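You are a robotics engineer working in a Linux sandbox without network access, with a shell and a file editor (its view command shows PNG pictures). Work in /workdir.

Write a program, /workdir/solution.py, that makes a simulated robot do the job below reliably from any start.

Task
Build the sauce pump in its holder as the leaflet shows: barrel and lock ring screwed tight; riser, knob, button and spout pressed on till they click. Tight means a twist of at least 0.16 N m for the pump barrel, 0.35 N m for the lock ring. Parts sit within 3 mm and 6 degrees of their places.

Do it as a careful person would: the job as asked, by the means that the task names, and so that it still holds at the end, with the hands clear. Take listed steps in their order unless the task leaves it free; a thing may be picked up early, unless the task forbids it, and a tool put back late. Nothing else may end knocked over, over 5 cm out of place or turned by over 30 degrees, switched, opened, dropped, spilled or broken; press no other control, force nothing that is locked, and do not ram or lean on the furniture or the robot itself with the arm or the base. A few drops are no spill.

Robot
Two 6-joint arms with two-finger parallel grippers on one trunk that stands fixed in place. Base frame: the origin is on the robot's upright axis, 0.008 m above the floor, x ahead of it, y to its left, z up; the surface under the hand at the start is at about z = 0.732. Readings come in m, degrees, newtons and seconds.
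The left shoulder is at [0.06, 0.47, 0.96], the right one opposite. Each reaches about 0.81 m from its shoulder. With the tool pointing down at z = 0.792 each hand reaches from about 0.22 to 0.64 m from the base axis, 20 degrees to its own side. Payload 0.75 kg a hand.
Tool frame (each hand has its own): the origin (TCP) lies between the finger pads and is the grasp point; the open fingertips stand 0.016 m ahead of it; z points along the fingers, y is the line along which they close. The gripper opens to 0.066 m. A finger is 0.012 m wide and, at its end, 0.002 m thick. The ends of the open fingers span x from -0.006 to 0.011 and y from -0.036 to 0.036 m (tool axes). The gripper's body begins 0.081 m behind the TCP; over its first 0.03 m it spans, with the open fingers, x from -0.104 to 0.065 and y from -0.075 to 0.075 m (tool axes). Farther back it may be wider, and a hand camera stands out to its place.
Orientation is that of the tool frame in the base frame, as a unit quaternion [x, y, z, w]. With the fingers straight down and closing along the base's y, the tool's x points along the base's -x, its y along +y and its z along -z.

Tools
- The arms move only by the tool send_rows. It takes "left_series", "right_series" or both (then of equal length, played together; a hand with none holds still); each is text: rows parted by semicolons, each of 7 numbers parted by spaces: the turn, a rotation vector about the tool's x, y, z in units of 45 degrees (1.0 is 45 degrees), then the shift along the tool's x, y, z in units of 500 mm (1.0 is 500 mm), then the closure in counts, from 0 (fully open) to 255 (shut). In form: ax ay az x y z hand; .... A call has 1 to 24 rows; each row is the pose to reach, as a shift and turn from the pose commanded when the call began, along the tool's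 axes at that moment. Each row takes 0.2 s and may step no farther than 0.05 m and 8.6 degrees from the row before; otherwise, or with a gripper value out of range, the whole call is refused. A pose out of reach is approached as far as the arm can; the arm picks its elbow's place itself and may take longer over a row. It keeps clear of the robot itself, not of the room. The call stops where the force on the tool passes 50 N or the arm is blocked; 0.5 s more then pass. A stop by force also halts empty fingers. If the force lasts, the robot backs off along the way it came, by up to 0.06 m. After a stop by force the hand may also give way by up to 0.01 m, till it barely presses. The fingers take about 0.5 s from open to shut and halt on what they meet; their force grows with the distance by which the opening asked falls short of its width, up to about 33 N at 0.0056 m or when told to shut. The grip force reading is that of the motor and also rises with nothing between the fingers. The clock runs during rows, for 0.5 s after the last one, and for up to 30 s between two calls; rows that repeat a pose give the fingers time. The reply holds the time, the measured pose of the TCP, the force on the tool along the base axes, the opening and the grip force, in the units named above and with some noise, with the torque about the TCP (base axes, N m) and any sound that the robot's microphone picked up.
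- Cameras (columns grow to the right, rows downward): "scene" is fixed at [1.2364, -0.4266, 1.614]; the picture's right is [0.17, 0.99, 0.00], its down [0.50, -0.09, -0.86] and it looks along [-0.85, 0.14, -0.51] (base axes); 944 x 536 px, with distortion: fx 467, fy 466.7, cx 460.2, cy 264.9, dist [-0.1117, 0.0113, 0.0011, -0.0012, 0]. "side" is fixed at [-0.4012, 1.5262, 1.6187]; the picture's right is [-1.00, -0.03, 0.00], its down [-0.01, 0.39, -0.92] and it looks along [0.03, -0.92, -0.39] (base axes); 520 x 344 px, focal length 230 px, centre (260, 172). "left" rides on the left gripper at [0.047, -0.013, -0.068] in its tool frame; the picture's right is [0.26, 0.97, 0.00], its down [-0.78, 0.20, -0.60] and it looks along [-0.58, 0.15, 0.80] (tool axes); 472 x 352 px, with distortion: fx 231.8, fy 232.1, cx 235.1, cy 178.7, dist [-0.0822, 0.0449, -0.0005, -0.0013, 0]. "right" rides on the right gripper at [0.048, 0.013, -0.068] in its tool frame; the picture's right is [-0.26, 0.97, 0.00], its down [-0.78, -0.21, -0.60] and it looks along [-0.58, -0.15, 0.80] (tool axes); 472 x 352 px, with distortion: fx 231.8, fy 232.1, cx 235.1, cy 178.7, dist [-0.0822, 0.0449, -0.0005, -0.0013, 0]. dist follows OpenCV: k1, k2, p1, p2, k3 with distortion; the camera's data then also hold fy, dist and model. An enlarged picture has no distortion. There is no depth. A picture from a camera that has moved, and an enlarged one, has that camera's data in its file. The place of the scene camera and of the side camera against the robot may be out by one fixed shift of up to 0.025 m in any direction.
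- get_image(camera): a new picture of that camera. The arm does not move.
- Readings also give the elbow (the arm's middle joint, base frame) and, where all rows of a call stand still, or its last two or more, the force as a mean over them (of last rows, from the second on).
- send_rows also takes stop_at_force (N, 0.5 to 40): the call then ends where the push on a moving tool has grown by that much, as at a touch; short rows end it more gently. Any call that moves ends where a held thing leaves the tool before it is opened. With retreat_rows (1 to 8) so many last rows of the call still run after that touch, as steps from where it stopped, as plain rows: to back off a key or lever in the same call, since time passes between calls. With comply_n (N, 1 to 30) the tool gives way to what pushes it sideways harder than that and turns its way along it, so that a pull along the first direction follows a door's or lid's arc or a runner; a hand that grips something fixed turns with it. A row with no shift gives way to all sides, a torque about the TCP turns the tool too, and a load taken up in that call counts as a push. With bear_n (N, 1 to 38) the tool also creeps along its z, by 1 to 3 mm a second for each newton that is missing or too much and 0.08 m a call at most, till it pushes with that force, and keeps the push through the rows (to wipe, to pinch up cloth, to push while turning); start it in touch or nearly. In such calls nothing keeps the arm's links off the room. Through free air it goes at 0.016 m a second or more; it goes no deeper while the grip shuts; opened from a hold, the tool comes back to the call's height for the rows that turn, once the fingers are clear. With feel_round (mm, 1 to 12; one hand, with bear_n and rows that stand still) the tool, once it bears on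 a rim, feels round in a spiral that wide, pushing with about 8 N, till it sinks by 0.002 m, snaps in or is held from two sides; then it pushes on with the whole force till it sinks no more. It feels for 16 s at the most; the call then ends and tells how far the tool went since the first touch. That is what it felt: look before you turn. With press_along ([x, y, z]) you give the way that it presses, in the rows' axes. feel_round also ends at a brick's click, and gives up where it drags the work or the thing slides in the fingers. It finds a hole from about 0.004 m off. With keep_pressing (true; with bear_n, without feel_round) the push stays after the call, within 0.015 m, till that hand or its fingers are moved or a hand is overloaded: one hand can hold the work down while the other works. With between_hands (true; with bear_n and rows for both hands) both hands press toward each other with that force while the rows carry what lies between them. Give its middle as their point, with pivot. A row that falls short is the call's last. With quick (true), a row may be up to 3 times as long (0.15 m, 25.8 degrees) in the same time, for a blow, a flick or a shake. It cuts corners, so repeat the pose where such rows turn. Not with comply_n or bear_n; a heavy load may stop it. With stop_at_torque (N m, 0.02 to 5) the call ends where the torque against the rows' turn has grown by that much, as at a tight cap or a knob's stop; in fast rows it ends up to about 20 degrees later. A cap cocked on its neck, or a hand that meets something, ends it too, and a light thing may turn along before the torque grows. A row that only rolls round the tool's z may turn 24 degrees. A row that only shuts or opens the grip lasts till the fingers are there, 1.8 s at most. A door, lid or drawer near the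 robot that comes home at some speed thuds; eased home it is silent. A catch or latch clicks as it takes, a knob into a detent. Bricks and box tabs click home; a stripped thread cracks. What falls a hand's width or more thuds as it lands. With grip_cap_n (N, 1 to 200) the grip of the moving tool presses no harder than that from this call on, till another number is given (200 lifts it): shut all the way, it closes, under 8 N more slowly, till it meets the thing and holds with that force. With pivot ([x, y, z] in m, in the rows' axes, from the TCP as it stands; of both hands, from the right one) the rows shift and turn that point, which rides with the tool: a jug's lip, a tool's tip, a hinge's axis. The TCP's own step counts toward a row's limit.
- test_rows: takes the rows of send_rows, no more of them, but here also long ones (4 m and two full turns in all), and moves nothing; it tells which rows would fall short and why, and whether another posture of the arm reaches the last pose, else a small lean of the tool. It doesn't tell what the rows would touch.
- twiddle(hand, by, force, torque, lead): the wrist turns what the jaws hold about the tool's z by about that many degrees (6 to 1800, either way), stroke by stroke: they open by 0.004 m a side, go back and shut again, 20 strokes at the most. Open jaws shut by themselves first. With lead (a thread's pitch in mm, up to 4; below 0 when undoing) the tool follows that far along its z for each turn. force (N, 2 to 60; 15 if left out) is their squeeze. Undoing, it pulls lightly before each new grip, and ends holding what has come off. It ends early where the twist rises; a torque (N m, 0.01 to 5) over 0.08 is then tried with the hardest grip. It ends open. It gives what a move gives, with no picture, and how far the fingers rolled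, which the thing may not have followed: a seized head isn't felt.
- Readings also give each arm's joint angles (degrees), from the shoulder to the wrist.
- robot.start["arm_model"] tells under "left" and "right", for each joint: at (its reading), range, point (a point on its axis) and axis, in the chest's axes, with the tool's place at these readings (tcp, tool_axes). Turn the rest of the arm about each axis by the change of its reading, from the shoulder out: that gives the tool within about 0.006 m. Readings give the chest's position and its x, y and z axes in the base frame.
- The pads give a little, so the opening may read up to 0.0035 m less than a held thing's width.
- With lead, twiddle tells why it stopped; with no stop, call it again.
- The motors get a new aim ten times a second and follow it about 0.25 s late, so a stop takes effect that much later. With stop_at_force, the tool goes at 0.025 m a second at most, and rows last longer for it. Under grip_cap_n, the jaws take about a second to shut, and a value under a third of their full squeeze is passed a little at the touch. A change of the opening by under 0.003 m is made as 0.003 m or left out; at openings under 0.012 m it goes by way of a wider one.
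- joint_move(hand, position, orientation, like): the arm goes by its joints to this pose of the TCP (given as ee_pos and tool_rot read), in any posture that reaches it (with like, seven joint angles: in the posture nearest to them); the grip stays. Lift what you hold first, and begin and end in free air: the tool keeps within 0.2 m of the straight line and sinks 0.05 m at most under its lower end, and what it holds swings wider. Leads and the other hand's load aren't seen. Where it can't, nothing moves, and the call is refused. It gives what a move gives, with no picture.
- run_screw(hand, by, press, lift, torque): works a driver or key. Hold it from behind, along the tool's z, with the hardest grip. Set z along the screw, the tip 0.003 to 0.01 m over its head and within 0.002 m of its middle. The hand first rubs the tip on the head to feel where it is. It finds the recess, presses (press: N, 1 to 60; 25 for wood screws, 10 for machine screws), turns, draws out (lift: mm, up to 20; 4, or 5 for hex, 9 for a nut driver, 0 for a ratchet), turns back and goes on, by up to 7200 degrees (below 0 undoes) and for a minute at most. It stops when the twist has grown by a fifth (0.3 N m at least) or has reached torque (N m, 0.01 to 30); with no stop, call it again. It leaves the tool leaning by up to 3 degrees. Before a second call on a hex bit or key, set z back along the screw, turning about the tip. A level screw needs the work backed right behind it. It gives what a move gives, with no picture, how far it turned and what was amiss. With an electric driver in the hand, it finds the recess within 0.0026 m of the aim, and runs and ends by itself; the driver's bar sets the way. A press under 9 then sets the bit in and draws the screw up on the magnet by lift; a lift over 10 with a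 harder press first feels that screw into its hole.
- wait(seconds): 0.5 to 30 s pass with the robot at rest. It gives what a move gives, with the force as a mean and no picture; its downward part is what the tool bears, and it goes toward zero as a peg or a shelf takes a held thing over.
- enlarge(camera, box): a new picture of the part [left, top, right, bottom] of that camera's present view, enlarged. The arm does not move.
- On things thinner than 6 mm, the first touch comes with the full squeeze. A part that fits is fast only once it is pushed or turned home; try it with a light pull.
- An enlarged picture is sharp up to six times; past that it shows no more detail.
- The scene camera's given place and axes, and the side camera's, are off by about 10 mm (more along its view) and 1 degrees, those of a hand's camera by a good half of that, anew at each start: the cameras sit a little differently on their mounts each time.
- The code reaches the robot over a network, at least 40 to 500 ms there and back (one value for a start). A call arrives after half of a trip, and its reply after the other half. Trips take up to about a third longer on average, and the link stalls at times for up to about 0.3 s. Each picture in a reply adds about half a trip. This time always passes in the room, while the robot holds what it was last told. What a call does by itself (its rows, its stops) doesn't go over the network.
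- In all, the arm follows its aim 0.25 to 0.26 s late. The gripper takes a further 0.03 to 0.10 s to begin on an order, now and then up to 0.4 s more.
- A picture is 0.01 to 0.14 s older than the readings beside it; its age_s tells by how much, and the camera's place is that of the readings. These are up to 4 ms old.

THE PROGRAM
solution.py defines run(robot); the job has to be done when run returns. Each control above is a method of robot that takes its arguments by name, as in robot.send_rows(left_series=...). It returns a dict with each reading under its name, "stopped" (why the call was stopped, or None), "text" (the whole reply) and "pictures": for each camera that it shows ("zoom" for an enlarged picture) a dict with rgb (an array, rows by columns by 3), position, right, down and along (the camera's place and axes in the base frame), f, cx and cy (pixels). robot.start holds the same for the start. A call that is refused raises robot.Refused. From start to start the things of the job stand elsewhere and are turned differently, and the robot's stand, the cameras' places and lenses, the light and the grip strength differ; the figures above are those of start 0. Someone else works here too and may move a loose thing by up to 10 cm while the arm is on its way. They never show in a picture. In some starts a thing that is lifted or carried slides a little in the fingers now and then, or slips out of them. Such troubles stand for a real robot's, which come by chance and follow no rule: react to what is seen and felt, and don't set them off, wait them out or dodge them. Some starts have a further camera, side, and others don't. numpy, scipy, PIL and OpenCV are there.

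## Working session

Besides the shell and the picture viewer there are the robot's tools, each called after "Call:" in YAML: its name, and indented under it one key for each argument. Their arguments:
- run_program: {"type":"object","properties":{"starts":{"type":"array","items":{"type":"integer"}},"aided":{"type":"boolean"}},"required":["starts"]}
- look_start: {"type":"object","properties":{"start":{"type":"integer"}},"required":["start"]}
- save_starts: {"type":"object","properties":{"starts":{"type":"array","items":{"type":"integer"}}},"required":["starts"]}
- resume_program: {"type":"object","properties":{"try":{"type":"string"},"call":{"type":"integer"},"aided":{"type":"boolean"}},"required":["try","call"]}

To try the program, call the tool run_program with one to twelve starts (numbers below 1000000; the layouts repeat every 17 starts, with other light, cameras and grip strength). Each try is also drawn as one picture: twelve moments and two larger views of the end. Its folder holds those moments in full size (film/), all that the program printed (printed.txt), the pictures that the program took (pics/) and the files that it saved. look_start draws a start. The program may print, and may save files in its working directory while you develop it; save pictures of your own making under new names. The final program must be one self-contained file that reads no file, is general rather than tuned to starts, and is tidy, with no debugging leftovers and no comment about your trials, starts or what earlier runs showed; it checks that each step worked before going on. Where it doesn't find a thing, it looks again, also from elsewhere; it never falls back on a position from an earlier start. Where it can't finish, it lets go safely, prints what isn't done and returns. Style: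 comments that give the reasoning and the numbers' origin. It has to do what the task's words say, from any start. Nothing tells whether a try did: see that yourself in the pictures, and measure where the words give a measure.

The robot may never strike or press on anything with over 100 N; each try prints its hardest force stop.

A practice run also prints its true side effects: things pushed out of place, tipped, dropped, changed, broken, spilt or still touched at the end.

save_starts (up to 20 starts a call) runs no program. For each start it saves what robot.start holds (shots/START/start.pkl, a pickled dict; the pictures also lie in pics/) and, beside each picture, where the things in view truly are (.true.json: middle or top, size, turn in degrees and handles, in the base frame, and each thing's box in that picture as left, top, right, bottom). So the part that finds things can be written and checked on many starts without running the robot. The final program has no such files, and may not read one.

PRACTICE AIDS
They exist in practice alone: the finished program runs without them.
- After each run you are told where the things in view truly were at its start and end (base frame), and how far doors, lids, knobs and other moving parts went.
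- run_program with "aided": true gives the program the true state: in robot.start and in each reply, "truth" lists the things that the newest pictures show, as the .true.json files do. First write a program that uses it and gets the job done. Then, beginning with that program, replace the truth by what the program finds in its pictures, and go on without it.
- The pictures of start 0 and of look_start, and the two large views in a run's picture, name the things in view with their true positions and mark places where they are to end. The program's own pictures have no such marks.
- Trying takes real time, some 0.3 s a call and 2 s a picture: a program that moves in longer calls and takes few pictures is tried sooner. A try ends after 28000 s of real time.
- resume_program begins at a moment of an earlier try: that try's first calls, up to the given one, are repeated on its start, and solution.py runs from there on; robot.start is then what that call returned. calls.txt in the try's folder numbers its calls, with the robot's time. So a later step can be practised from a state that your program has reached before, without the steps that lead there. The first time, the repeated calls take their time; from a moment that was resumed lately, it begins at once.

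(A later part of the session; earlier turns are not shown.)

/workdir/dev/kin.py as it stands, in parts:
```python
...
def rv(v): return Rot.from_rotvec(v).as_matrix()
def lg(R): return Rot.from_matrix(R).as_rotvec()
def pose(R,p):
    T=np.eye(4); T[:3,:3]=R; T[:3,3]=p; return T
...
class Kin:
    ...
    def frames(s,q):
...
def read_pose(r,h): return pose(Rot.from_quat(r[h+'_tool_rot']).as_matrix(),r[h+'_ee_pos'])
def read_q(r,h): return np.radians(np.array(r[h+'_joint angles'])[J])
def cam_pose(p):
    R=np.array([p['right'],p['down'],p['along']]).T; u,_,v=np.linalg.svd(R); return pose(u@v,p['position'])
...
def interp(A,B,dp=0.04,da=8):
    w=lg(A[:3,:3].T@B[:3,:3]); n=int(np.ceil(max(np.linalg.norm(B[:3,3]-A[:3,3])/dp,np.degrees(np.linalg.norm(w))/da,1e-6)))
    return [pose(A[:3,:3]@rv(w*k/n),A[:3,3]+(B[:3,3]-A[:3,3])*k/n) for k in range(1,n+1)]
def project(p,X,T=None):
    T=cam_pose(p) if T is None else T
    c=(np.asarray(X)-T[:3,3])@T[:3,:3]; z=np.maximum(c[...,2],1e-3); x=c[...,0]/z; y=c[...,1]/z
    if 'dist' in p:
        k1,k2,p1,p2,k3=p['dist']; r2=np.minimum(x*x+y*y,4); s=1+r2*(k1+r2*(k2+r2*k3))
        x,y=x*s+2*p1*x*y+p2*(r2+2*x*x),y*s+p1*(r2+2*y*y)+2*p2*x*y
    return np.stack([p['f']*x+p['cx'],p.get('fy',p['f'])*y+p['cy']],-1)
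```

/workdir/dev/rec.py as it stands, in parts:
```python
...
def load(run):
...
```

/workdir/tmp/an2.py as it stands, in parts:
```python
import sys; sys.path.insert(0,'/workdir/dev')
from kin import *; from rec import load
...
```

View /workdir/tmp/a.png

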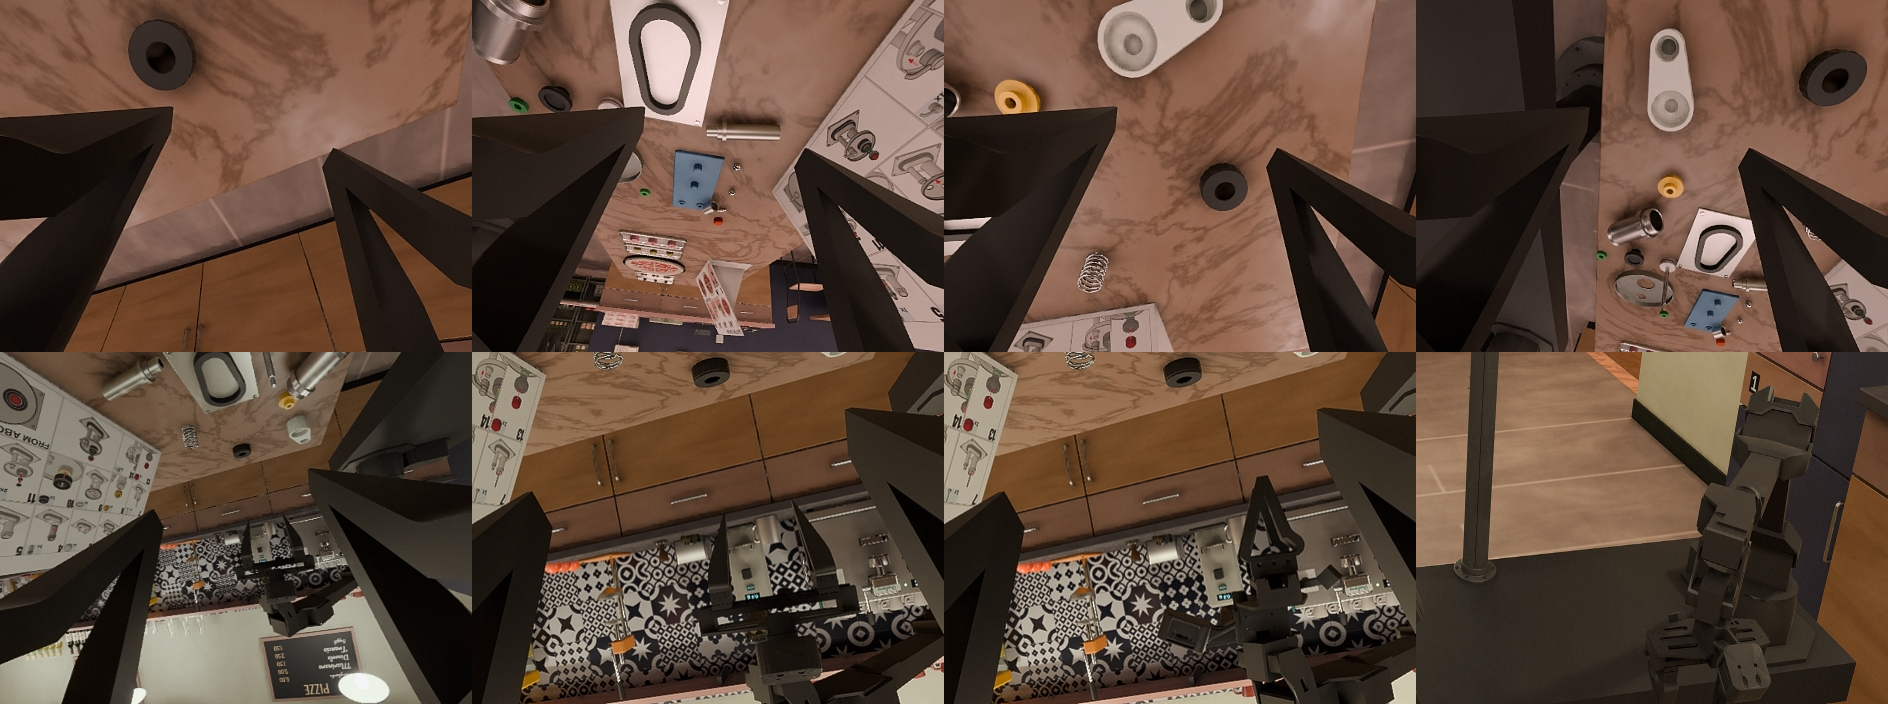

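```bash
cd /workdir; cat > dev/ba0.py <<'E'
import sys,pickle; sys.path.insert(0,'/workdir/dev')
from kin import *; from rec import load
import cv2, time
def rays(p,uv):
    K=np.array([[p['f'],0,p['cx']],[0,p.get('fy',p['f']),p['cy']],[0,0,1.]])
    x=cv2.undistortPointsIter(np.asarray(uv,float).reshape(-1,1,2),K,np.asarray(p.get('dist',np.zeros(5)),float),None,None,(3,20,1e-8)).reshape(-1,2)
    return np.c_[x,np.ones(len(x))]
def views(run):
    L=load(run); V=[]
    for n,kw,r in L:
        if 'left_ee_pos' in r: last=r
        if n=='note' and kw['tag']=='sweep': break
        if n=='note': cmd=kw
        if n=='get_image':
            h=kw['camera']; V.append(dict(h=h,pic=r['pictures'][h],r=last,cmd=cmd['T']))
    return L,V
if __name__=='__main__':
  for run in sys.argv[1:]:
    L,V=views(run); z0=min(t['foot_top_z'][0] for t in L[0][2]['truth'] if t['tilt']==0)
    mask={}
    for h in('left','right'):
        g=np.percentile(np.array([v['pic']['rgb'].max(-1) for v in V if v['h']==h]),75,axis=0)
        mask[h]=cv2.erode((g>85).astype(np.uint8),np.ones((9,9)))
    res=0.001; X,Y=np.meshgrid(np.arange(0.18,0.8,res),np.arange(-0.7,0.7,res),indexing='ij'); G=np.stack([X,Y,X*0+z0],-1)
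    sift=cv2.SIFT_create(contrastThreshold=0.02)
    for v in V:
        p=v['pic']; T=cam_pose(p); uv=project(p,G).astype(np.float32)
        d=np.linalg.norm(G-T[:3,3],axis=-1); front=((G-T[:3,3])@T[:3,2])>0.55*d
        m=cv2.remap(mask[v['h']],uv[...,0],uv[...,1],cv2.INTER_NEAREST)*((T[2,3]-z0)/d>0.5)*front
        g=np.log(cv2.remap(p['rgb'].astype(np.float32).sum(-1),uv[...,0],uv[...,1],cv2.INTER_CUBIC,borderMode=cv2.BORDER_REPLICATE).clip(30))
        g=np.clip(128+400*(g-cv2.GaussianBlur(g,(0,0),15)),0,255).astype(np.uint8)
        kp,de=sift.detectAndCompute(g,cv2.erode(m.astype(np.uint8),np.ones((7,7))))
        P=np.array([[0.18+k.pt[1]*res,-0.7+k.pt[0]*res,z0] for k in kp]).reshape(-1,3)
        v['P']=P; v['de']=de; v['uv']=project(p,P); v['ray']=rays(p,v['uv']) if len(P) else np.zeros((0,3))
    M=[]; bf=cv2.BFMatcher()
    for i,a in enumerate(V):
        for j,b in enumerate(V[:i]):
            if len(a['P'])<20 or len(b['P'])<20: continue
            near=(np.linalg.norm(a['P'][:,None]-b['P'][None],axis=-1)<0.06)
            if near.any(1).sum()<20: continue
            mm=[x[0] for x in bf.knnMatch(a['de'],b['de'],2,mask=near.astype(np.uint8)) if len(x)==2 and x[0].distance<0.75*x[1].distance]
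            if len(mm)<12: continue
            ia=np.array([x.queryIdx for x in mm]); ib=np.array([x.trainIdx for x in mm])
            H,inl=cv2.findHomography(a['P'][ia,:2],b['P'][ib,:2],cv2.RANSAC,0.0015)
            if H is None or inl.sum()<12: continue
            k=inl.ravel()>0; M.append((i,j,a['ray'][ia[k]],b['ray'][ib[k]]))
    print(run,len(V),len(M),sum(len(m[2]) for m in M),np.median([len(v['P']) for v in V]))
    for v in V: v['T']=cam_pose(v['pic']); v.pop('de'); v['pic']={k:x for k,x in v['pic'].items() if k!='rgb'}
    pickle.dump((V,M,z0),open(run+'/matches.pkl','wb'))
E
time python3 dev/ba0.py runs/008_start0 runs/008_start4
cat > dev/ba1.py <<'E'
import sys,pickle; sys.path.insert(0,'/workdir/dev')
from kin import *
np.set_printoptions(precision=2,suppress=True,linewidth=200)
def hit(Ts,idx,ray,z0):
    d=np.einsum('nij,nj->ni',Ts[idx,:3,:3],ray); o=Ts[idx,:3,3]; s=(z0-o[:,2])/d[:,2]; v=d*s[:,None]
    Jp=np.zeros((len(d),2,3)); Jp[:,0,0]=Jp[:,1,1]=1; Jp[:,:,2]=-d[:,:2]/d[:,2:]
    S=np.zeros((len(d),3,3)); S[:,0,1]=v[:,2];S[:,0,2]=-v[:,1];S[:,1,0]=-v[:,2];S[:,1,2]=v[:,0];S[:,2,0]=v[:,1];S[:,2,1]=-v[:,0]
    return (o+v)[:,:2],np.concatenate([Jp,Jp@S],2)
def normal(Ts,D,z0,c=0.0007):
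    I,Jx,A,B=D; pa,Ja=hit(Ts,I,A,z0); pb,Jb=hit(Ts,Jx,B,z0); e=pa-pb
    # residuals scaled by mean height so that shrinking is no gain
    n=np.linalg.norm(e,axis=1); w=1/(1+(n/c)**2)/0.0005**2
    import scipy.sparse as sp
    N=len(e); r=np.repeat(np.arange(2*N),6)
    Jm=sp.csr_matrix((Ja.ravel(),(r,(I[:,None,None]*6+np.zeros((1,2,1),int)+np.arange(6)).ravel())),shape=(2*N,6*len(Ts)))-sp.csr_matrix((Jb.ravel(),(r,(Jx[:,None,None]*6+np.zeros((1,2,1),int)+np.arange(6)).ravel())),shape=(2*N,6*len(Ts)))
    hm=np.mean(Ts[:,2,3]-z0); gs=np.zeros(6*len(Ts)); gs[2::6]=1/len(Ts)/hm
    W=np.repeat(w,2); ee=e.ravel(); H=(Jm.T@sp.diags(W)@Jm).toarray(); g=Jm.T@(W*ee); c0=(W*ee*ee).sum()
    return H-np.outer(g,gs)-np.outer(gs,g)+c0*np.outer(gs,gs),g-c0*gs,n
def data(M):
    return (np.concatenate([[m[0]]*len(m[2]) for m in M]),np.concatenate([[m[1]]*len(m[2]) for m in M]),np.concatenate([m[2] for m in M]),np.concatenate([m[3] for m in M]))
if __name__=='__main__':
  for run in sys.argv[1:]:
    V,M,z0=pickle.load(open(run+'/matches.pkl','rb')); D=data(M)
    T0=np.array([v['T'] for v in V]); Ts=T0.copy(); pw=np.tile(np.r_[[1/0.01**2]*3,[1/0.05**2]*3],len(V))
    for it in range(25):
        H,g,n=normal(Ts,D,z0,max(0.0007,0.02*0.6**it))
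        x=np.concatenate([np.r_[a[:3,3]-b[:3,3],lg(a[:3,:3]@b[:3,:3].T)] for a,b in zip(Ts,T0)])
        d=-np.linalg.solve(H+np.diag(pw),g+pw*x).reshape(-1,6)
        for T,dd in zip(Ts,d): T[:3,3]+=dd[:3]; T[:3,:3]=rv(dd[3:])@T[:3,:3]
    print(run,'median resid mm',np.median(n)*1e3)
    cnt=np.bincount(np.r_[D[0],D[1]],minlength=len(V))
    for i,v in enumerate(V):
        v['Tt']=Ts[i]; v['n']=cnt[i]
        if i%6==0: print(v['h'],cnt[i],np.degrees(read_q(v['r'],v['h'])),x[6*i:6*i+3]*1e3,np.degrees(x[6*i+3:6*i+6]))
    pickle.dump((V,M,z0),open(run+'/matches.pkl','wb'))
E
time python3 dev/ba1.py runs/008_start0 runs/008_start4
```

```text
Still running in the background as job /tmp/bash_jobs.1000/b646b7041c65 (pid 1477).
```

```bash
cat /tmp/bash_jobs.1000/b646b7041c65/stdout /tmp/bash_jobs.1000/b646b7041c65/stderr; top -bn1 | head -12
```

```text
top - 03:50:40 up 35 min,  0 users,  load average: 1.13, 0.95, 0.54
Tasks: 83 total, 2 running, 81 sleep, 0 d-sleep, 0 stopped, 0 zombie
%Cpu(s): 45.2 us,  4.8 sy,  0.0 ni, 47.6 id,  0.0 wa,  0.0 hi,  2.4 si,  0.0 st 
MiB Mem :   3984.7 total,   2870.4 free,    981.8 used,    353.8 buff/cache     
MiB Swap:      0.0 total,      0.0 free,      0.0 used.   3002.9 avail Mem 

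  PID USER      PR  NI    VIRT    RES    SHR S  %CPU  %MEM     TIME+ COMMAND
 1480 agent     20   0 1079264 654048  51132 R 103.7  16.0  10:15.55 python3.13
    1 root      10 -10   65272  13316  10124 S   0.0   0.3   0:06.11 process_a+
    2 root      20   0       0      0      0 S   0.0   0.0   0:00.00 kthreadd
    3 root      20   0       0      0      0 S   0.0   0.0   0:00.00 pool_work+
    4 root       0 -20       0      0      0 I   0.0   0.0   0:00.00 kworker/R+
```

```bash
cd /workdir; kill -- -$(cat /tmp/bash_jobs.1000/b646b7041c65/pid); sleep 1; ls dev; sed -i 's/SIFT_create(contrastThreshold=0.02)/SIFT_create(contrastThreshold=0.04)/; s/kp,de=sift.detectAndCompute(g,cv2.erode(m.astype(np.uint8),np.ones((7,7))))/kp=sorted(sift.detect(g,cv2.erode(m.astype(np.uint8),np.ones((7,7)))),key=lambda k:-k.response)[:500]; kp,de=sift.compute(g,kp)/; s/near=(np.linalg.norm(a\[.P.\]\[:,None\]-b\[.P.\]\[None\],axis=-1)<0.06)/near=cdist(a["P"],b["P"])<0.06/; s/^import cv2, time/import cv2, time\nfrom scipy.spatial.distance import cdist/' dev/ba0.py
cat > dev/ba1.py <<'E'
import sys,pickle; sys.path.insert(0,'/workdir/dev')
from kin import *
np.set_printoptions(precision=2,suppress=True,linewidth=200)
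def hit(Ts,idx,ray,z0):
    d=np.einsum('nij,nj->ni',Ts[idx,:3,:3],ray); o=Ts[idx,:3,3]; s=(z0-o[:,2])/d[:,2]; v=d*s[:,None]
    Jp=np.zeros((len(d),2,3)); Jp[:,0,0]=Jp[:,1,1]=1; Jp[:,:,2]=-d[:,:2]/d[:,2:]
    S=np.zeros((len(d),3,3)); S[:,0,1]=v[:,2];S[:,0,2]=-v[:,1];S[:,1,0]=-v[:,2];S[:,1,2]=v[:,0];S[:,2,0]=v[:,1];S[:,2,1]=-v[:,0]
    return (o+v)[:,:2],np.concatenate([Jp,Jp@S],2)
def normal(Ts,D,z0,c=0.0007):
    I,Jx,A,B=D; pa,Ja=hit(Ts,I,A,z0); pb,Jb=hit(Ts,Jx,B,z0); e=pa-pb
    # residuals scaled by mean height so that shrinking is no gain
    n=np.linalg.norm(e,axis=1); w=1/(1+(n/c)**2)/0.0005**2
    import scipy.sparse as sp
    N=len(e); r=np.repeat(np.arange(2*N),6)
    Jm=sp.csr_matrix((Ja.ravel(),(r,(I[:,None,None]*6+np.zeros((1,2,1),int)+np.arange(6)).ravel())),shape=(2*N,6*len(Ts)))-sp.csr_matrix((Jb.ravel(),(r,(Jx[:,None,None]*6+np.zeros((1,2,1),int)+np.arange(6)).ravel())),shape=(2*N,6*len(Ts)))
    hm=np.mean(Ts[:,2,3]-z0); gs=np.zeros(6*len(Ts)); gs[2::6]=1/len(Ts)/hm
    W=np.repeat(w,2); ee=e.ravel(); H=(Jm.T@sp.diags(W)@Jm).toarray(); g=Jm.T@(W*ee); c0=(W*ee*ee).sum()
    return H-np.outer(g,gs)-np.outer(gs,g)+c0*np.outer(gs,gs),g-c0*gs,n
def data(M):
    return (np.concatenate([[m[0]]*len(m[2]) for m in M]),np.concatenate([[m[1]]*len(m[2]) for m in M]),np.concatenate([m[2] for m in M]),np.concatenate([m[3] for m in M]))
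if __name__=='__main__':
  for run in sys.argv[1:]:
    V,M,z0=pickle.load(open(run+'/matches.pkl','rb')); D=data(M)
    T0=np.array([v['T'] for v in V]); Ts=T0.copy(); pw=np.tile(np.r_[[1/0.01**2]*3,[1/0.05**2]*3],len(V))
    for it in range(25):
        H,g,n=normal(Ts,D,z0,max(0.0007,0.02*0.6**it))
        x=np.concatenate([np.r_[a[:3,3]-b[:3,3],lg(a[:3,:3]@b[:3,:3].T)] for a,b in zip(Ts,T0)])
        d=-np.linalg.solve(H+np.diag(pw),g+pw*x).reshape(-1,6)
        for T,dd in zip(Ts,d): T[:3,3]+=dd[:3]; T[:3,:3]=rv(dd[3:])@T[:3,:3]
    print(run,'median resid mm',np.median(n)*1e3)
    cnt=np.bincount(np.r_[D[0],D[1]],minlength=len(V))
    for i,v in enumerate(V):
        v['Tt']=Ts[i]; v['n']=cnt[i]
        if i%6==0: print(v['h'],cnt[i],np.degrees(read_q(v['r'],v['h'])),x[6*i:6*i+3]*1e3,np.degrees(x[6*i+3:6*i+6]))
    pickle.dump((V,M,z0),open(run+'/matches.pkl','wb'))
E
time (timeout 500 python3 dev/ba0.py runs/008_start0 & timeout 500 python3 dev/ba0.py runs/008_start4; wait); time python3 dev/ba1.py runs/008_start0 runs/008_start4
```

```text
__pycache__
ba0.py
kin.py
mv.py
rec.py
runs/008_start4 90 957 29157 500.0
runs/008_start0 90 954 27648 500.0
runs/008_start0 median resid mm 0.4179183245119918
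left 749 [ 10.7  10.8 106.7   0.9  64.   66.8] [-3.06  2.77  0.65] [-1.43  0.46 -2.26]
left 1254 [36.1  8.1 95.2  5.4 84.2 48.1] [ 1.6  -0.19  0.91] [-1.89  1.24 -2.42]
left 28 [ 19.9  29.7  62.5  -6.   78.4 -96.4] [-10.04 -35.28  57.79] [7.12 3.48 0.37]
left 205 [ 57.9  18.4  87.3   4.8  55.2 -45.9] [-3.33 -2.52  1.49] [-0.06  0.57 -2.24]
left 363 [ 59.4  43.3  39.7  -3.2  85.9 155.6] [3.9  8.35 0.85] [ 0.05  0.86 -2.68]
left 712 [  8.5  23.9  83.6   4.5  85.  122.2] [-7.37  5.38  0.05] [-1.94  0.35 -2.37]
left 1354 [ 33.3  -1.8 121.4  -6.8  56.7 106.8] [-1.44  3.26  0.89] [-0.54  1.15 -2.11]
left 1187 [ 33.7  17.   92.9  -2.6  70.  110.6] [-1.67  5.52  0.41] [-0.84  1.03 -2.31]
right 340 [  53.8   13.4  104.1    1.4   52.6 -117.1] [-1.03  0.8   0.51] [ 1.39 -0.18  0.49]
right 487 [12.1 27.7 61.6 -1.4 90.2 28.1] [ 1.7   4.81 -0.64] [ 2.44 -1.12  1.27]
right 418 [ 52.7  10.1 100.   -1.7  60.2   7.7] [0.05 0.86 1.62] [2.56 1.03 0.97]
right 1064 [ 18.1  -6.5 127.5   0.3  34.1 -81.1] [2.63 1.4  1.15] [ 1.12 -0.51  0.38]
right 382 [ 46.    6.3 116.5   1.4  36.8 146.4] [2.68 1.42 4.29] [ 1.84 -0.74  0.08]
right 1001 [  43.7   28.1   70.    16.7   69.7 -118.4] [-0.84  1.16  1.16] [ 1.51 -0.37  0.74]
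right 175 [ 35.7  13.8  92.2 -10.3  66.3 125.3] [0.49 4.57 2.22] [ 2.1  -0.83  1.1 ]
runs/008_start4 median resid mm 0.4376555365353697
left 530 [ 10.8  10.9 106.7   0.7  64.3  66.9] [ 4.25 -7.24  4.2 ] [-2.85  1.15  1.55]
left 1588 [36.2  8.5 94.8  5.5 84.3 47.7] [ 7.48 -3.88  3.96] [-2.72  2.38  0.74]
left 417 [ 19.7  30.1  61.4  -5.9  79.1 -96.6] [-2.68 -4.43 -5.18] [-3.46  2.43 -0.  ]
left 261 [ 57.5  18.4  87.4   5.3  55.3 -46.8] [6.43 2.81 0.4 ] [-1.65  3.5   0.67]
left 260 [ 59.4  44.   38.6  -3.3  86.7 155.4] [8.12 6.91 0.03] [-0.55  3.59 -0.32]
left 529 [  8.5  23.8  83.7   4.6  84.7 122.2] [ 2.37 -6.33  3.44] [-3.11  1.47  0.8 ]
left 1246 [ 33.4  -1.8 121.2  -6.9  56.8 106.9] [ 5.07 -3.65  2.98] [-1.85  2.33  1.8 ]
left 1260 [ 33.8  17.2  92.8  -2.7  70.1 110.7] [ 3.95 -1.74  2.87] [-1.97  2.5   1.2 ]
right 195 [  53.9   13.5  103.9    1.5   52.6 -117.2] [10.36 -9.64  4.61] [-0.75 -1.26  2.18]
right 366 [12.1 27.4 62.1 -1.3 89.9 27.8] [-8.26 14.68  2.36] [-0.44  0.35  1.71]
right 223 [52.6 10.3 99.8 -1.6 60.6  7.6] [-8.64 -2.57  3.88] [-0.74  0.22  2.28]
right 593 [ 18.3  -6.3 127.4  -0.2  34.3 -80.4] [-6.62 -6.4   0.45] [-1.87 -0.16  1.94]
right 243 [ 46.1   6.4 116.6   1.1  37.1 146.8] [8.51 7.02 8.83] [-0.3  -1.14  2.25]
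right 646 [  43.7   27.6   70.7   16.9   69.4 -118.5] [  6.69 -13.48  -1.24] [-0.88 -1.44  1.83]
right 285 [ 35.8  13.8  92.  -10.2  66.3 125.5] [ 6.23 12.9   4.88] [-0.48 -0.55  2.05]
real	0m47.148s
user	1m28.503s
sys	0m4.787s

real	0m2.380s
user	0m2.387s
sys	0m0.163s
```

```bash
cd /workdir; cat > dev/ba2.py <<'E'
import sys,pickle; sys.path.insert(0,'/workdir/dev')
from ba1 import *
def prep(V):
    for h in('left','right'):
        K=Kin(h); vs=[v for v in V if v['h']==h]
        Ms=[inv(read_pose(v['r'],h))@v['T'] for v in vs]
        M=pose(Rot.from_matrix([m[:3,:3] for m in Ms]).mean().as_matrix(),np.mean([m[:3,3] for m in Ms],0))
        prev=None
        for v in vs:
            v['M']=M; v['q']=K.ik(v['T']@inv(M),read_q(v['r'],h)); v['qc']=K.ik(v['cmd'],v['q']); T,P,A=K.frames(v['q']); v['F']=(T,P,A)
            v['dir']=np.sign(v['q']-prev) if prev is not None else np.zeros(6); prev=v['q']
            # gravity torques: masses upper arm, forearm, wrist, gripper
            pts=[(1,0.8,(P[1]+P[2])/2+0.15*(P[2]-P[1])),(2,0.32,P[2]+(P[3]-P[2])*.35),(3,0.41,P[2]+(P[3]-P[2])*.85),(4,0.12,P[4]+T[:3,2]*0.04),(5,0.6,P[4]+T[:3,2]*0.09-T[:3,0]*0.015)]
            v['tau']=np.array([sum(np.cross(c-P[j],[0,0,-9.81*m])@A[j] for k,m,c in pts if k>=j) for j in range(6)])
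def basis(v,groups):
    T,P,A=v['F']; c=v['T'][:3,3]; cols=[]; sig=[]; nm=[]
    tw=lambda a,p:np.r_[np.cross(a,c-p),a]
    for g in groups:
        if g=='off':
            for j in range(6): cols.append(tw(A[j],P[j])); sig.append(0.03); nm.append(f'off{j}')
        if g=='mount':
            for k in range(3): cols.append(np.r_[T[:3,k],0,0,0]); sig.append(0.005); nm.append(f'mp{k}')
            for k in range(3): cols.append(tw(T[:3,k],c)); sig.append(0.01); nm.append(f'mr{k}')
        if g=='base':
            for k in range(3): cols.append(np.r_[np.eye(3)[k],0,0,0]); sig.append(0.005); nm.append(f'bp{k}')
            for k in range(2): cols.append(tw(np.eye(3)[k],P[0])); sig.append(0.02); nm.append(f'br{k}')
        if g=='flex':
            for j in range(1,5): cols.append(tw(A[j],P[j])*v['tau'][j]); sig.append(0.02); nm.append(f'flex{j}')
        if g=='gsign':
            for j in range(3,6): cols.append(tw(A[j],P[j])*np.tanh(v['tau'][j]/0.02)); sig.append(0.01); nm.append(f'gs{j}')
        if g=='dir':
            for j in range(6): cols.append(tw(A[j],P[j])*v['dir'][j]); sig.append(0.01); nm.append(f'dir{j}')
        if g=='err':
            for j in range(6): cols.append(tw(A[j],P[j])*(v['qc'][j]-v['q'][j])); sig.append(1); nm.append(f'err{j}')
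        if g=='gain':
            for j in range(6): cols.append(tw(A[j],P[j])*(v['q'][j]-[.6,.3,1.5,0,1.2,0][j])); sig.append(0.02); nm.append(f'gain{j}')
        if g=='sin':
            for j in range(6):
                for f in(np.sin,np.cos): cols.append(tw(A[j],P[j])*f(v['q'][j])); sig.append(0.02); nm.append(f'{f.__name__}{j}')
        if g=='link':
            for j in (1,2):
                d=P[j+1]-P[j]; cols.append(np.r_[d/np.linalg.norm(d),0,0,0]); sig.append(0.003); nm.append(f'len{j}')
            for j in (0,1,2,3,4):
                n=np.cross(A[j],A[j+1]) if j!=1 else (P[2]-P[1])/0.306
                cols.append(tw(n,P[j+1])); sig.append(0.01); nm.append(f'tw{j}')
    return np.array(cols).T,np.array(sig),nm
def fit(V,M,z0,groups,show=True):
    D=data(M); B=[basis(v,groups) for v in V]; P=len(B[0][1]); Bm=np.zeros((6*len(V),2*P))
    for i,v in enumerate(V): o=P*(v['h']=='right'); Bm[6*i:6*i+6,o:o+P]=B[i][0]
    pw=1/np.tile(B[0][1],2)**2; x=np.zeros(2*P)
    for it in range(16):
        d=(Bm@x).reshape(-1,6); Ts=np.array([pose(rv(dd[3:])@v['T'][:3,:3],v['T'][:3,3]+dd[:3]) for v,dd in zip(V,d)])
        H,g,n=normal(Ts,D,z0,max(0.001,0.02*0.6**it)); H/=30; g/=30
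        x-=np.linalg.solve(Bm.T@H@Bm+np.diag(pw),Bm.T@g+pw*x)
    print(groups,'median %.3f'%(np.median(n)*1e3))
    if show:
        for o in(0,P): print('   ',' '.join(f"{a}={b*(1e3 if a[:2] in('mp','bp','le') else 1 if a[:3]=='err' else 57.3):.2f}" for a,b in zip(B[0][2],x[o:o+P])))
    return Ts
if __name__=='__main__':
  for run in sys.argv[1:]:
    V,M,z0=pickle.load(open(run+'/matches.pkl','rb')); prep(V)
    b=['off','mount']
    for g in([],['base'],['flex'],['gsign'],['dir'],['err'],['gain'],['sin'],['link']): fit(V,M,z0,b+g,False)
    fit(V,M,z0,b+['base','flex','gsign','dir','gain','link'])
E
python3 dev/ba2.py runs/008_start0 runs/008_start4
```

```text
['off', 'mount'] median 0.646
['off', 'mount', 'base'] median 0.605
['off', 'mount', 'flex'] median 0.638
['off', 'mount', 'gsign'] median 0.643
['off', 'mount', 'dir'] median 0.635
['off', 'mount', 'err'] median 0.632
['off', 'mount', 'gain'] median 0.622
['off', 'mount', 'sin'] median 0.616
['off', 'mount', 'link'] median 0.617
['off', 'mount', 'base', 'flex', 'gsign', 'dir', 'gain', 'link'] median 0.520
    off0=-0.87 off1=-0.79 off2=-0.01 off3=1.13 off4=0.60 off5=-3.49 mp0=-4.96 mp1=-3.91 mp2=-1.49 mr0=0.29 mr1=-0.02 mr2=0.45 bp0=-0.13 bp1=1.27 bp2=-0.76 br0=-0.02 br1=0.54 flex1=0.05 flex2=-0.01 flex3=0.62 flex4=-0.10 gs3=-0.02 gs4=-0.01 gs5=-0.06 dir0=-0.01 dir1=-0.01 dir2=0.01 dir3=-0.01 dir4=0.01 dir5=-0.02 gain0=-0.14 gain1=-0.23 gain2=-0.06 gain3=0.43 gain4=-0.15 gain5=0.01 len1=-0.07 len2=-0.11 tw0=-0.05 tw1=0.03 tw2=0.03 tw3=0.09 tw4=0.01
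    off0=-0.02 off1=0.68 off2=-1.11 off3=1.56 off4=-1.29 off5=-0.92 mp0=1.01 mp1=1.23 mp2=-2.01 mr0=-0.64 mr1=0.08 mr2=-0.11 bp0=0.13 bp1=-1.27 bp2=1.72 br0=-0.04 br1=-0.05 flex1=-0.00 flex2=0.05 flex3=-0.01 flex4=0.09 gs3=0.00 gs4=0.01 gs5=0.03 dir0=-0.00 dir1=0.02 dir2=0.00 dir3=0.00 dir4=-0.01 dir5=-0.01 gain0=0.00 gain1=0.11 gain2=0.23 gain3=-0.02 gain4=0.13 gain5=-0.01 len1=-0.63 len2=-0.48 tw0=0.01 tw1=-0.01 tw2=0.06 tw3=0.01 tw4=-0.04
['off', 'mount'] median 0.662
['off', 'mount', 'base'] median 0.642
['off', 'mount', 'flex'] median 0.656
['off', 'mount', 'gsign'] median 0.660
['off', 'mount', 'dir'] median 0.626
['off', 'mount', 'err'] median 0.628
['off', 'mount', 'gain'] median 0.648
['off', 'mount', 'sin'] median 0.612
['off', 'mount', 'link'] median 0.590
['off', 'mount', 'base', 'flex', 'gsign', 'dir', 'gain', 'link'] median 0.553
    off0=-1.31 off1=-0.50 off2=0.53 off3=3.63 off4=0.72 off5=-0.96 mp0=-0.72 mp1=0.16 mp2=-6.49 mr0=0.21 mr1=-0.46 mr2=0.11 bp0=0.12 bp1=1.38 bp2=0.26 br0=-0.10 br1=0.06 flex1=0.04 flex2=-0.05 flex3=-0.26 flex4=0.11 gs3=0.00 gs4=-0.00 gs5=-0.02 dir0=-0.01 dir1=-0.01 dir2=-0.01 dir3=0.01 dir4=-0.01 dir5=-0.03 gain0=-0.03 gain1=-0.25 gain2=-0.08 gain3=-0.13 gain4=0.03 gain5=0.00 len1=0.49 len2=0.48 tw0=-0.06 tw1=-0.01 tw2=-0.00 tw3=0.13 tw4=0.13
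    off0=0.42 off1=0.03 off2=-0.43 off3=-0.90 off4=0.09 off5=-1.48 mp0=10.87 mp1=9.13 mp2=-10.05 mr0=-0.29 mr1=0.42 mr2=-0.23 bp0=-0.12 bp1=-1.38 bp2=0.69 br0=-0.12 br1=0.28 flex1=-0.01 flex2=0.03 flex3=-0.18 flex4=-0.17 gs3=-0.01 gs4=0.01 gs5=0.03 dir0=-0.00 dir1=0.01 dir2=0.01 dir3=0.00 dir4=-0.01 dir5=-0.02 gain0=0.06 gain1=0.14 gain2=0.20 gain3=-0.08 gain4=0.11 gain5=0.01 len1=-0.41 len2=-0.66 tw0=-0.05 tw1=0.03 tw2=0.03 tw3=-0.02 tw4=0.01
```

```bash
cd /workdir; cat > dev/ba3.py <<'E'
import sys,pickle; sys.path.insert(0,'/workdir/dev')
from ba2 import *; from ba0 import views,rays
import cv2
run=sys.argv[1]
V,M,z0=pickle.load(open(run+'/matches.pkl','rb')); prep(V)
Ts=fit(V,M,z0,['off','mount','flex'],False)
L,W=views(run); mask={}
for h in('left','right'):
    g=np.percentile(np.array([v['pic']['rgb'].max(-1) for v in W if v['h']==h]),75,axis=0)
    mask[h]=cv2.erode((g>85).astype(np.uint8),np.ones((9,9)))
res=0.001; X,Y=np.meshgrid(np.arange(0.22,0.68,res),np.arange(-0.55,0.55,res),indexing='ij'); G=np.stack([X,Y,X*0+z0],-1)
ims=[];ms=[]
for v,T in zip(W,Ts):
    p=v['pic']; uv=project(p,G,T).astype(np.float32); d=np.linalg.norm(G-T[:3,3],axis=-1); front=((G-T[:3,3])@T[:3,2])>0.55*d
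    m=cv2.remap(mask[v['h']],uv[...,0],uv[...,1],cv2.INTER_NEAREST)*((T[2,3]-z0)/d>0.6)*front
    g=np.log(cv2.remap(p['rgb'].astype(np.float32).sum(-1),uv[...,0],uv[...,1],cv2.INTER_CUBIC,borderMode=cv2.BORDER_REPLICATE).clip(30))
    g=cv2.GaussianBlur(g,(0,0),1.2)-cv2.GaussianBlur(g,(0,0),5)
    m=m*(np.abs(g)<0.15)
    ims.append(g); ms.append(cv2.erode(m.astype(np.uint8),np.ones((45,45)),borderValue=0))
pairs={}
r=16
for a in range(25,X.shape[0]-25,28):
  for b in range(25,X.shape[1]-25,28):
    idx=[i for i in range(len(W)) if ms[i][a,b]]
    if len(idx)<3: continue
    ref=np.median([ims[i][a-r:a+r+1,b-r:b+r+1] for i in idx],axis=0).astype(np.float32)
    gy,gx=np.gradient(ref); ev=np.linalg.eigvalsh([[np.sum(gx*gx),np.sum(gx*gy)],[np.sum(gx*gy),np.sum(gy*gy)]])
    if ev[0]<0.25*ev[1]: continue
    got=[]
    for i in idx:
        c=cv2.matchTemplate(ims[i][a-r-3:a+r+4,b-r-3:b+r+4],ref,cv2.TM_CCOEFF_NORMED); k=np.unravel_index(c.argmax(),c.shape)
        if c.max()<0.9 or min(k)==0 or max(k)==6: continue
        s=c[k[0]-1:k[0]+2,k[1]-1:k[1]+2].astype(float); Hh=np.array([[s[0,1]+s[2,1]-2*s[1,1],(s[0,0]+s[2,2]-s[0,2]-s[2,0])/4],[0,s[1,0]+s[1,2]-2*s[1,1]]]); Hh[1,0]=Hh[0,1]
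        o=np.array(k)-3-np.linalg.solve(Hh,[(s[2,1]-s[0,1])/2,(s[1,2]-s[1,0])/2])
        P=G[a,b]+np.r_[o*res,0]; c=(P-Ts[i][:3,3])@Ts[i][:3,:3]; got.append((i,c/c[2]))
    for n,(i,ra) in enumerate(got):
        for j,rb in got[:n]: pairs.setdefault((i,j),[]).append((ra,rb))
M2=[(i,j,np.array([x[0] for x in l]),np.array([x[1] for x in l])) for (i,j),l in pairs.items()]
print(sum(len(m[2]) for m in M2))
for v,T in zip(V,Ts): v['T1']=T
pickle.dump((V,M2,z0),open(run+'/matches2.pkl','wb'))
D=data(M2); Tf=Ts.copy(); pw=np.tile(np.r_[[1/0.001**2]*3,[1/0.003**2]*3],len(V))
for it in range(6):
    H,g,n=normal(Tf,D,z0); x=np.concatenate([np.r_[a[:3,3]-b[:3,3],lg(a[:3,:3]@b[:3,:3].T)] for a,b in zip(Tf,Ts)])
    d=-np.linalg.solve(H+np.diag(pw),g+pw*x).reshape(-1,6)
    for T,dd in zip(Tf,d): T[:3,3]+=dd[:3]; T[:3,:3]=rv(dd[3:])@T[:3,:3]
print('free',np.median(n)*1e3, x.reshape(-1,6).std(0)*[1e3,1e3,1e3,57,57,57])
b=['off','mount']
for g in([],['base'],['flex'],['gsign'],['dir'],['err'],['gain'],['sin'],['link']): fit(V,M2,z0,b+g,g in(['flex'],['base'],['err'],['gsign']))
E
python3 dev/ba3.py runs/008_start0 > tmp/o1 & python3 dev/ba3.py runs/008_start4 > tmp/o2; wait; cat tmp/o1 tmp/o2
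```

```text
['off', 'mount', 'flex'] median 0.638
6329
free 0.11391140614575894 [0.39 0.38 0.42 0.07 0.09 0.05]
['off', 'mount'] median 0.426
['off', 'mount', 'base'] median 0.340
    off0=-0.80 off1=-0.20 off2=-0.07 off3=1.23 off4=0.59 off5=-3.57 mp0=-4.78 mp1=-3.90 mp2=-1.01 mr0=0.29 mr1=-0.05 mr2=0.45 bp0=1.04 bp1=1.00 bp2=-0.59 br0=-0.12 br1=0.21
    off0=-0.21 off1=0.71 off2=-0.64 off3=1.59 off4=-1.40 off5=-0.92 mp0=1.12 mp1=1.15 mp2=-2.16 mr0=-0.66 mr1=0.07 mr2=-0.11 bp0=-1.04 bp1=-1.00 bp2=0.26 br0=0.14 br1=-0.31
['off', 'mount', 'flex'] median 0.389
    off0=-0.81 off1=-0.05 off2=0.02 off3=1.24 off4=0.60 off5=-3.58 mp0=-4.93 mp1=-3.83 mp2=-0.02 mr0=0.31 mr1=-0.05 mr2=0.46 flex1=-0.01 flex2=-0.05 flex3=0.35 flex4=0.26
    off0=-0.26 off1=0.05 off2=-0.22 off3=1.59 off4=-1.34 off5=-0.93 mp0=1.31 mp1=1.23 mp2=-2.46 mr0=-0.64 mr1=0.05 mr2=-0.11 flex1=0.03 flex2=-0.06 flex3=-0.05 flex4=-0.05
['off', 'mount', 'gsign'] median 0.419
    off0=-0.87 off1=-0.13 off2=0.01 off3=1.25 off4=0.49 off5=-3.58 mp0=-4.88 mp1=-3.81 mp2=-0.49 mr0=0.31 mr1=-0.05 mr2=0.46 gs3=0.02 gs4=0.01 gs5=0.01
    off0=-0.22 off1=0.42 off2=-0.66 off3=1.59 off4=-1.25 off5=-0.92 mp0=1.32 mp1=1.20 mp2=-2.65 mr0=-0.65 mr1=0.04 mr2=-0.11 gs3=-0.00 gs4=0.00 gs5=-0.07
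['off', 'mount', 'dir'] median 0.399
['off', 'mount', 'err'] median 0.408
    off0=-0.87 off1=-0.11 off2=-0.02 off3=1.25 off4=0.49 off5=-3.59 mp0=-4.79 mp1=-3.78 mp2=-0.68 mr0=0.31 mr1=-0.04 mr2=0.46 err0=0.01 err1=-0.01 err2=-0.01 err3=-0.03 err4=-0.00 err5=0.01
    off0=-0.24 off1=0.38 off2=-0.64 off3=1.59 off4=-1.24 off5=-0.94 mp0=1.28 mp1=1.22 mp2=-2.48 mr0=-0.66 mr1=0.05 mr2=-0.11 err0=0.01 err1=0.01 err2=0.00 err3=-0.05 err4=-0.02 err5=0.07
['off', 'mount', 'gain'] median 0.386
['off', 'mount', 'sin'] median 0.369
['off', 'mount', 'link'] median 0.365
['off', 'mount', 'flex'] median 0.656
6513
free 0.10776772297949631 [0.37 0.38 0.35 0.06 0.07 0.07]
['off', 'mount'] median 0.415
['off', 'mount', 'base'] median 0.404
    off0=-0.82 off1=-0.20 off2=0.24 off3=3.57 off4=0.80 off5=-1.05 mp0=-0.54 mp1=0.06 mp2=-6.68 mr0=0.21 mr1=-0.50 mr2=0.12 bp0=4.47 bp1=1.06 bp2=0.28 br0=-0.05 br1=0.05
    off0=-0.04 off1=-0.09 off2=-0.00 off3=-0.89 off4=-0.06 off5=-1.45 mp0=10.86 mp1=9.02 mp2=-9.42 mr0=-0.31 mr1=0.35 mr2=-0.23 bp0=-4.47 bp1=-1.06 bp2=0.23 br0=0.02 br1=0.15
['off', 'mount', 'flex'] median 0.406
    off0=-1.42 off1=-0.15 off2=0.29 off3=3.57 off4=0.83 off5=-1.04 mp0=-0.62 mp1=0.14 mp2=-7.01 mr0=0.22 mr1=-0.48 mr2=0.12 flex1=0.00 flex2=-0.03 flex3=-0.03 flex4=-0.01
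    off0=0.47 off1=0.18 off2=-0.17 off3=-0.87 off4=-0.06 off5=-1.47 mp0=10.94 mp1=8.82 mp2=-9.70 mr0=-0.33 mr1=0.35 mr2=-0.23 flex1=-0.01 flex2=0.03 flex3=-0.08 flex4=-0.13
['off', 'mount', 'gsign'] median 0.414
    off0=-1.42 off1=-0.15 off2=0.20 off3=3.57 off4=0.82 off5=-1.05 mp0=-0.55 mp1=0.13 mp2=-6.93 mr0=0.21 mr1=-0.50 mr2=0.12 gs3=-0.00 gs4=-0.00 gs5=0.01
    off0=0.47 off1=0.06 off2=-0.03 off3=-0.87 off4=-0.07 off5=-1.48 mp0=10.99 mp1=8.79 mp2=-9.48 mr0=-0.33 mr1=0.34 mr2=-0.23 gs3=-0.00 gs4=-0.02 gs5=-0.01
['off', 'mount', 'dir'] median 0.376
['off', 'mount', 'err'] median 0.372
    off0=-1.42 off1=-0.22 off2=0.21 off3=3.58 off4=0.85 off5=-1.05 mp0=-0.66 mp1=0.19 mp2=-6.50 mr0=0.22 mr1=-0.49 mr2=0.12 err0=-0.01 err1=-0.00 err2=-0.02 err3=-0.10 err4=-0.03 err5=-0.10
    off0=0.47 off1=0.05 off2=-0.03 off3=-0.87 off4=-0.07 off5=-1.47 mp0=10.87 mp1=8.81 mp2=-9.41 mr0=-0.33 mr1=0.35 mr2=-0.23 err0=0.02 err1=-0.01 err2=-0.00 err3=-0.03 err4=0.02 err5=-0.01
['off', 'mount', 'gain'] median 0.401
['off', 'mount', 'sin'] median 0.358
['off', 'mount', 'link'] median 0.320
```

```bash
cd /workdir; cat > tmp/an3.py <<'E'
import sys,pickle; sys.path.insert(0,'/workdir/dev')
from ba2 import *
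for run in ('runs/008_start0','runs/008_start4'):
    V,M,z0=pickle.load(open(run+'/matches.pkl','rb')); prep(V)
    for h in('left','right'):
        K=Kin(h); vs=[v for v in V if v['h']==h]; E=[];Dn=[];Tau=[]
        for a,b in zip(vs,vs[1:]):
            Ts=[a['cmd']]+interp(a['cmd'],b['cmd']); qp=K.ik(Ts[-2],b['qc']); d=np.degrees(b['qc']-qp)
            E.append(np.degrees(b['q']-b['qc'])); Dn.append(d); Tau.append(b['tau'])
        E,Dn,Tau=map(np.array,(E,Dn,Tau)); print(run,h)
        for j in range(6):
            out=f'  j{j} tau {Tau[:,j].min():.1f}..{Tau[:,j].max():.1f}'
            for s in(1,-1):
                k=Dn[:,j]*s>(1.5 if j==1 else 0.7); A=np.c_[np.ones(k.sum()),Tau[k,j]] if j in(1,2,4) else np.ones((k.sum(),1))
                c=np.linalg.lstsq(A,E[k,j],rcond=None)[0]; out+=f' | dir {s} n={k.sum()} c={c} sd={(E[k,j]-A@c).std():.2f}'
            print(out)
E
python3 tmp/an3.py
```

```text
runs/008_start0 left
  j0 tau 0.0..0.0 | dir 1 n=17 c=[-0.16] sd=0.15 | dir -1 n=19 c=[0.1] sd=0.11
  j1 tau 2.5..8.7 | dir 1 n=19 c=[-0.36  0.09] sd=0.22 | dir -1 n=10 c=[1.22 0.17] sd=0.19
  j2 tau 3.0..3.7 | dir 1 n=12 c=[-1.44  0.44] sd=0.19 | dir -1 n=24 c=[-0.11  0.24] sd=0.41
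  j3 tau -0.2..0.2 | dir 1 n=15 c=[-0.22] sd=0.17 | dir -1 n=16 c=[0.25] sd=0.21
  j4 tau -0.2..0.3 | dir 1 n=23 c=[-0.25  0.48] sd=0.25 | dir -1 n=10 c=[0.25 1.08] sd=0.22
  j5 tau -0.0..0.0 | dir 1 n=22 c=[-0.22] sd=0.19 | dir -1 n=21 c=[0.15] sd=0.25
runs/008_start0 right
  j0 tau 0.0..0.0 | dir 1 n=16 c=[-0.19] sd=0.11 | dir -1 n=19 c=[0.17] sd=0.16
  j1 tau 2.3..7.7 | dir 1 n=16 c=[-0.08  0.03] sd=0.19 | dir -1 n=10 c=[0.84 0.18] sd=0.20
  j2 tau 2.8..3.6 | dir 1 n=15 c=[-0.82  0.25] sd=0.13 | dir -1 n=24 c=[0.4  0.17] sd=0.31
  j3 tau -0.3..0.2 | dir 1 n=20 c=[-0.17] sd=0.28 | dir -1 n=14 c=[0.26] sd=0.22
  j4 tau -0.1..0.3 | dir 1 n=26 c=[-0.22  0.59] sd=0.26 | dir -1 n=12 c=[0.15 0.54] sd=0.10
  j5 tau -0.0..0.0 | dir 1 n=21 c=[-0.36] sd=0.27 | dir -1 n=22 c=[0.14] sd=0.33
runs/008_start4 left
  j0 tau 0.0..0.0 | dir 1 n=17 c=[-0.21] sd=0.14 | dir -1 n=19 c=[0.14] sd=0.14
  j1 tau 2.4..8.7 | dir 1 n=19 c=[-0.28  0.07] sd=0.26 | dir -1 n=10 c=[0.97 0.2 ] sd=0.17
  j2 tau 3.0..3.7 | dir 1 n=12 c=[ 0.06 -0.04] sd=0.24 | dir -1 n=24 c=[ 0.85 -0.01] sd=0.40
  j3 tau -0.2..0.2 | dir 1 n=15 c=[-0.2] sd=0.16 | dir -1 n=16 c=[0.16] sd=0.17
  j4 tau -0.2..0.3 | dir 1 n=23 c=[-0.42  0.93] sd=0.28 | dir -1 n=10 c=[0.16 1.4 ] sd=0.15
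  j5 tau -0.0..0.0 | dir 1 n=22 c=[-0.31] sd=0.15 | dir -1 n=21 c=[0.22] sd=0.28
runs/008_start4 right
  j0 tau 0.0..0.0 | dir 1 n=16 c=[-0.17] sd=0.11 | dir -1 n=19 c=[0.21] sd=0.13
  j1 tau 2.3..7.7 | dir 1 n=16 c=[-0.55  0.08] sd=0.24 | dir -1 n=10 c=[0.66 0.28] sd=0.17
  j2 tau 2.7..3.7 | dir 1 n=15 c=[ 0.55 -0.17] sd=0.14 | dir -1 n=24 c=[-1.21  0.66] sd=0.37
  j3 tau -0.3..0.2 | dir 1 n=20 c=[-0.35] sd=0.22 | dir -1 n=14 c=[0.04] sd=0.17
  j4 tau -0.1..0.3 | dir 1 n=26 c=[-0.36  0.39] sd=0.25 | dir -1 n=12 c=[-0.01  1.21] sd=0.17
  j5 tau -0.0..0.0 | dir 1 n=21 c=[-0.26] sd=0.22 | dir -1 n=22 c=[0.27] sd=0.24
```

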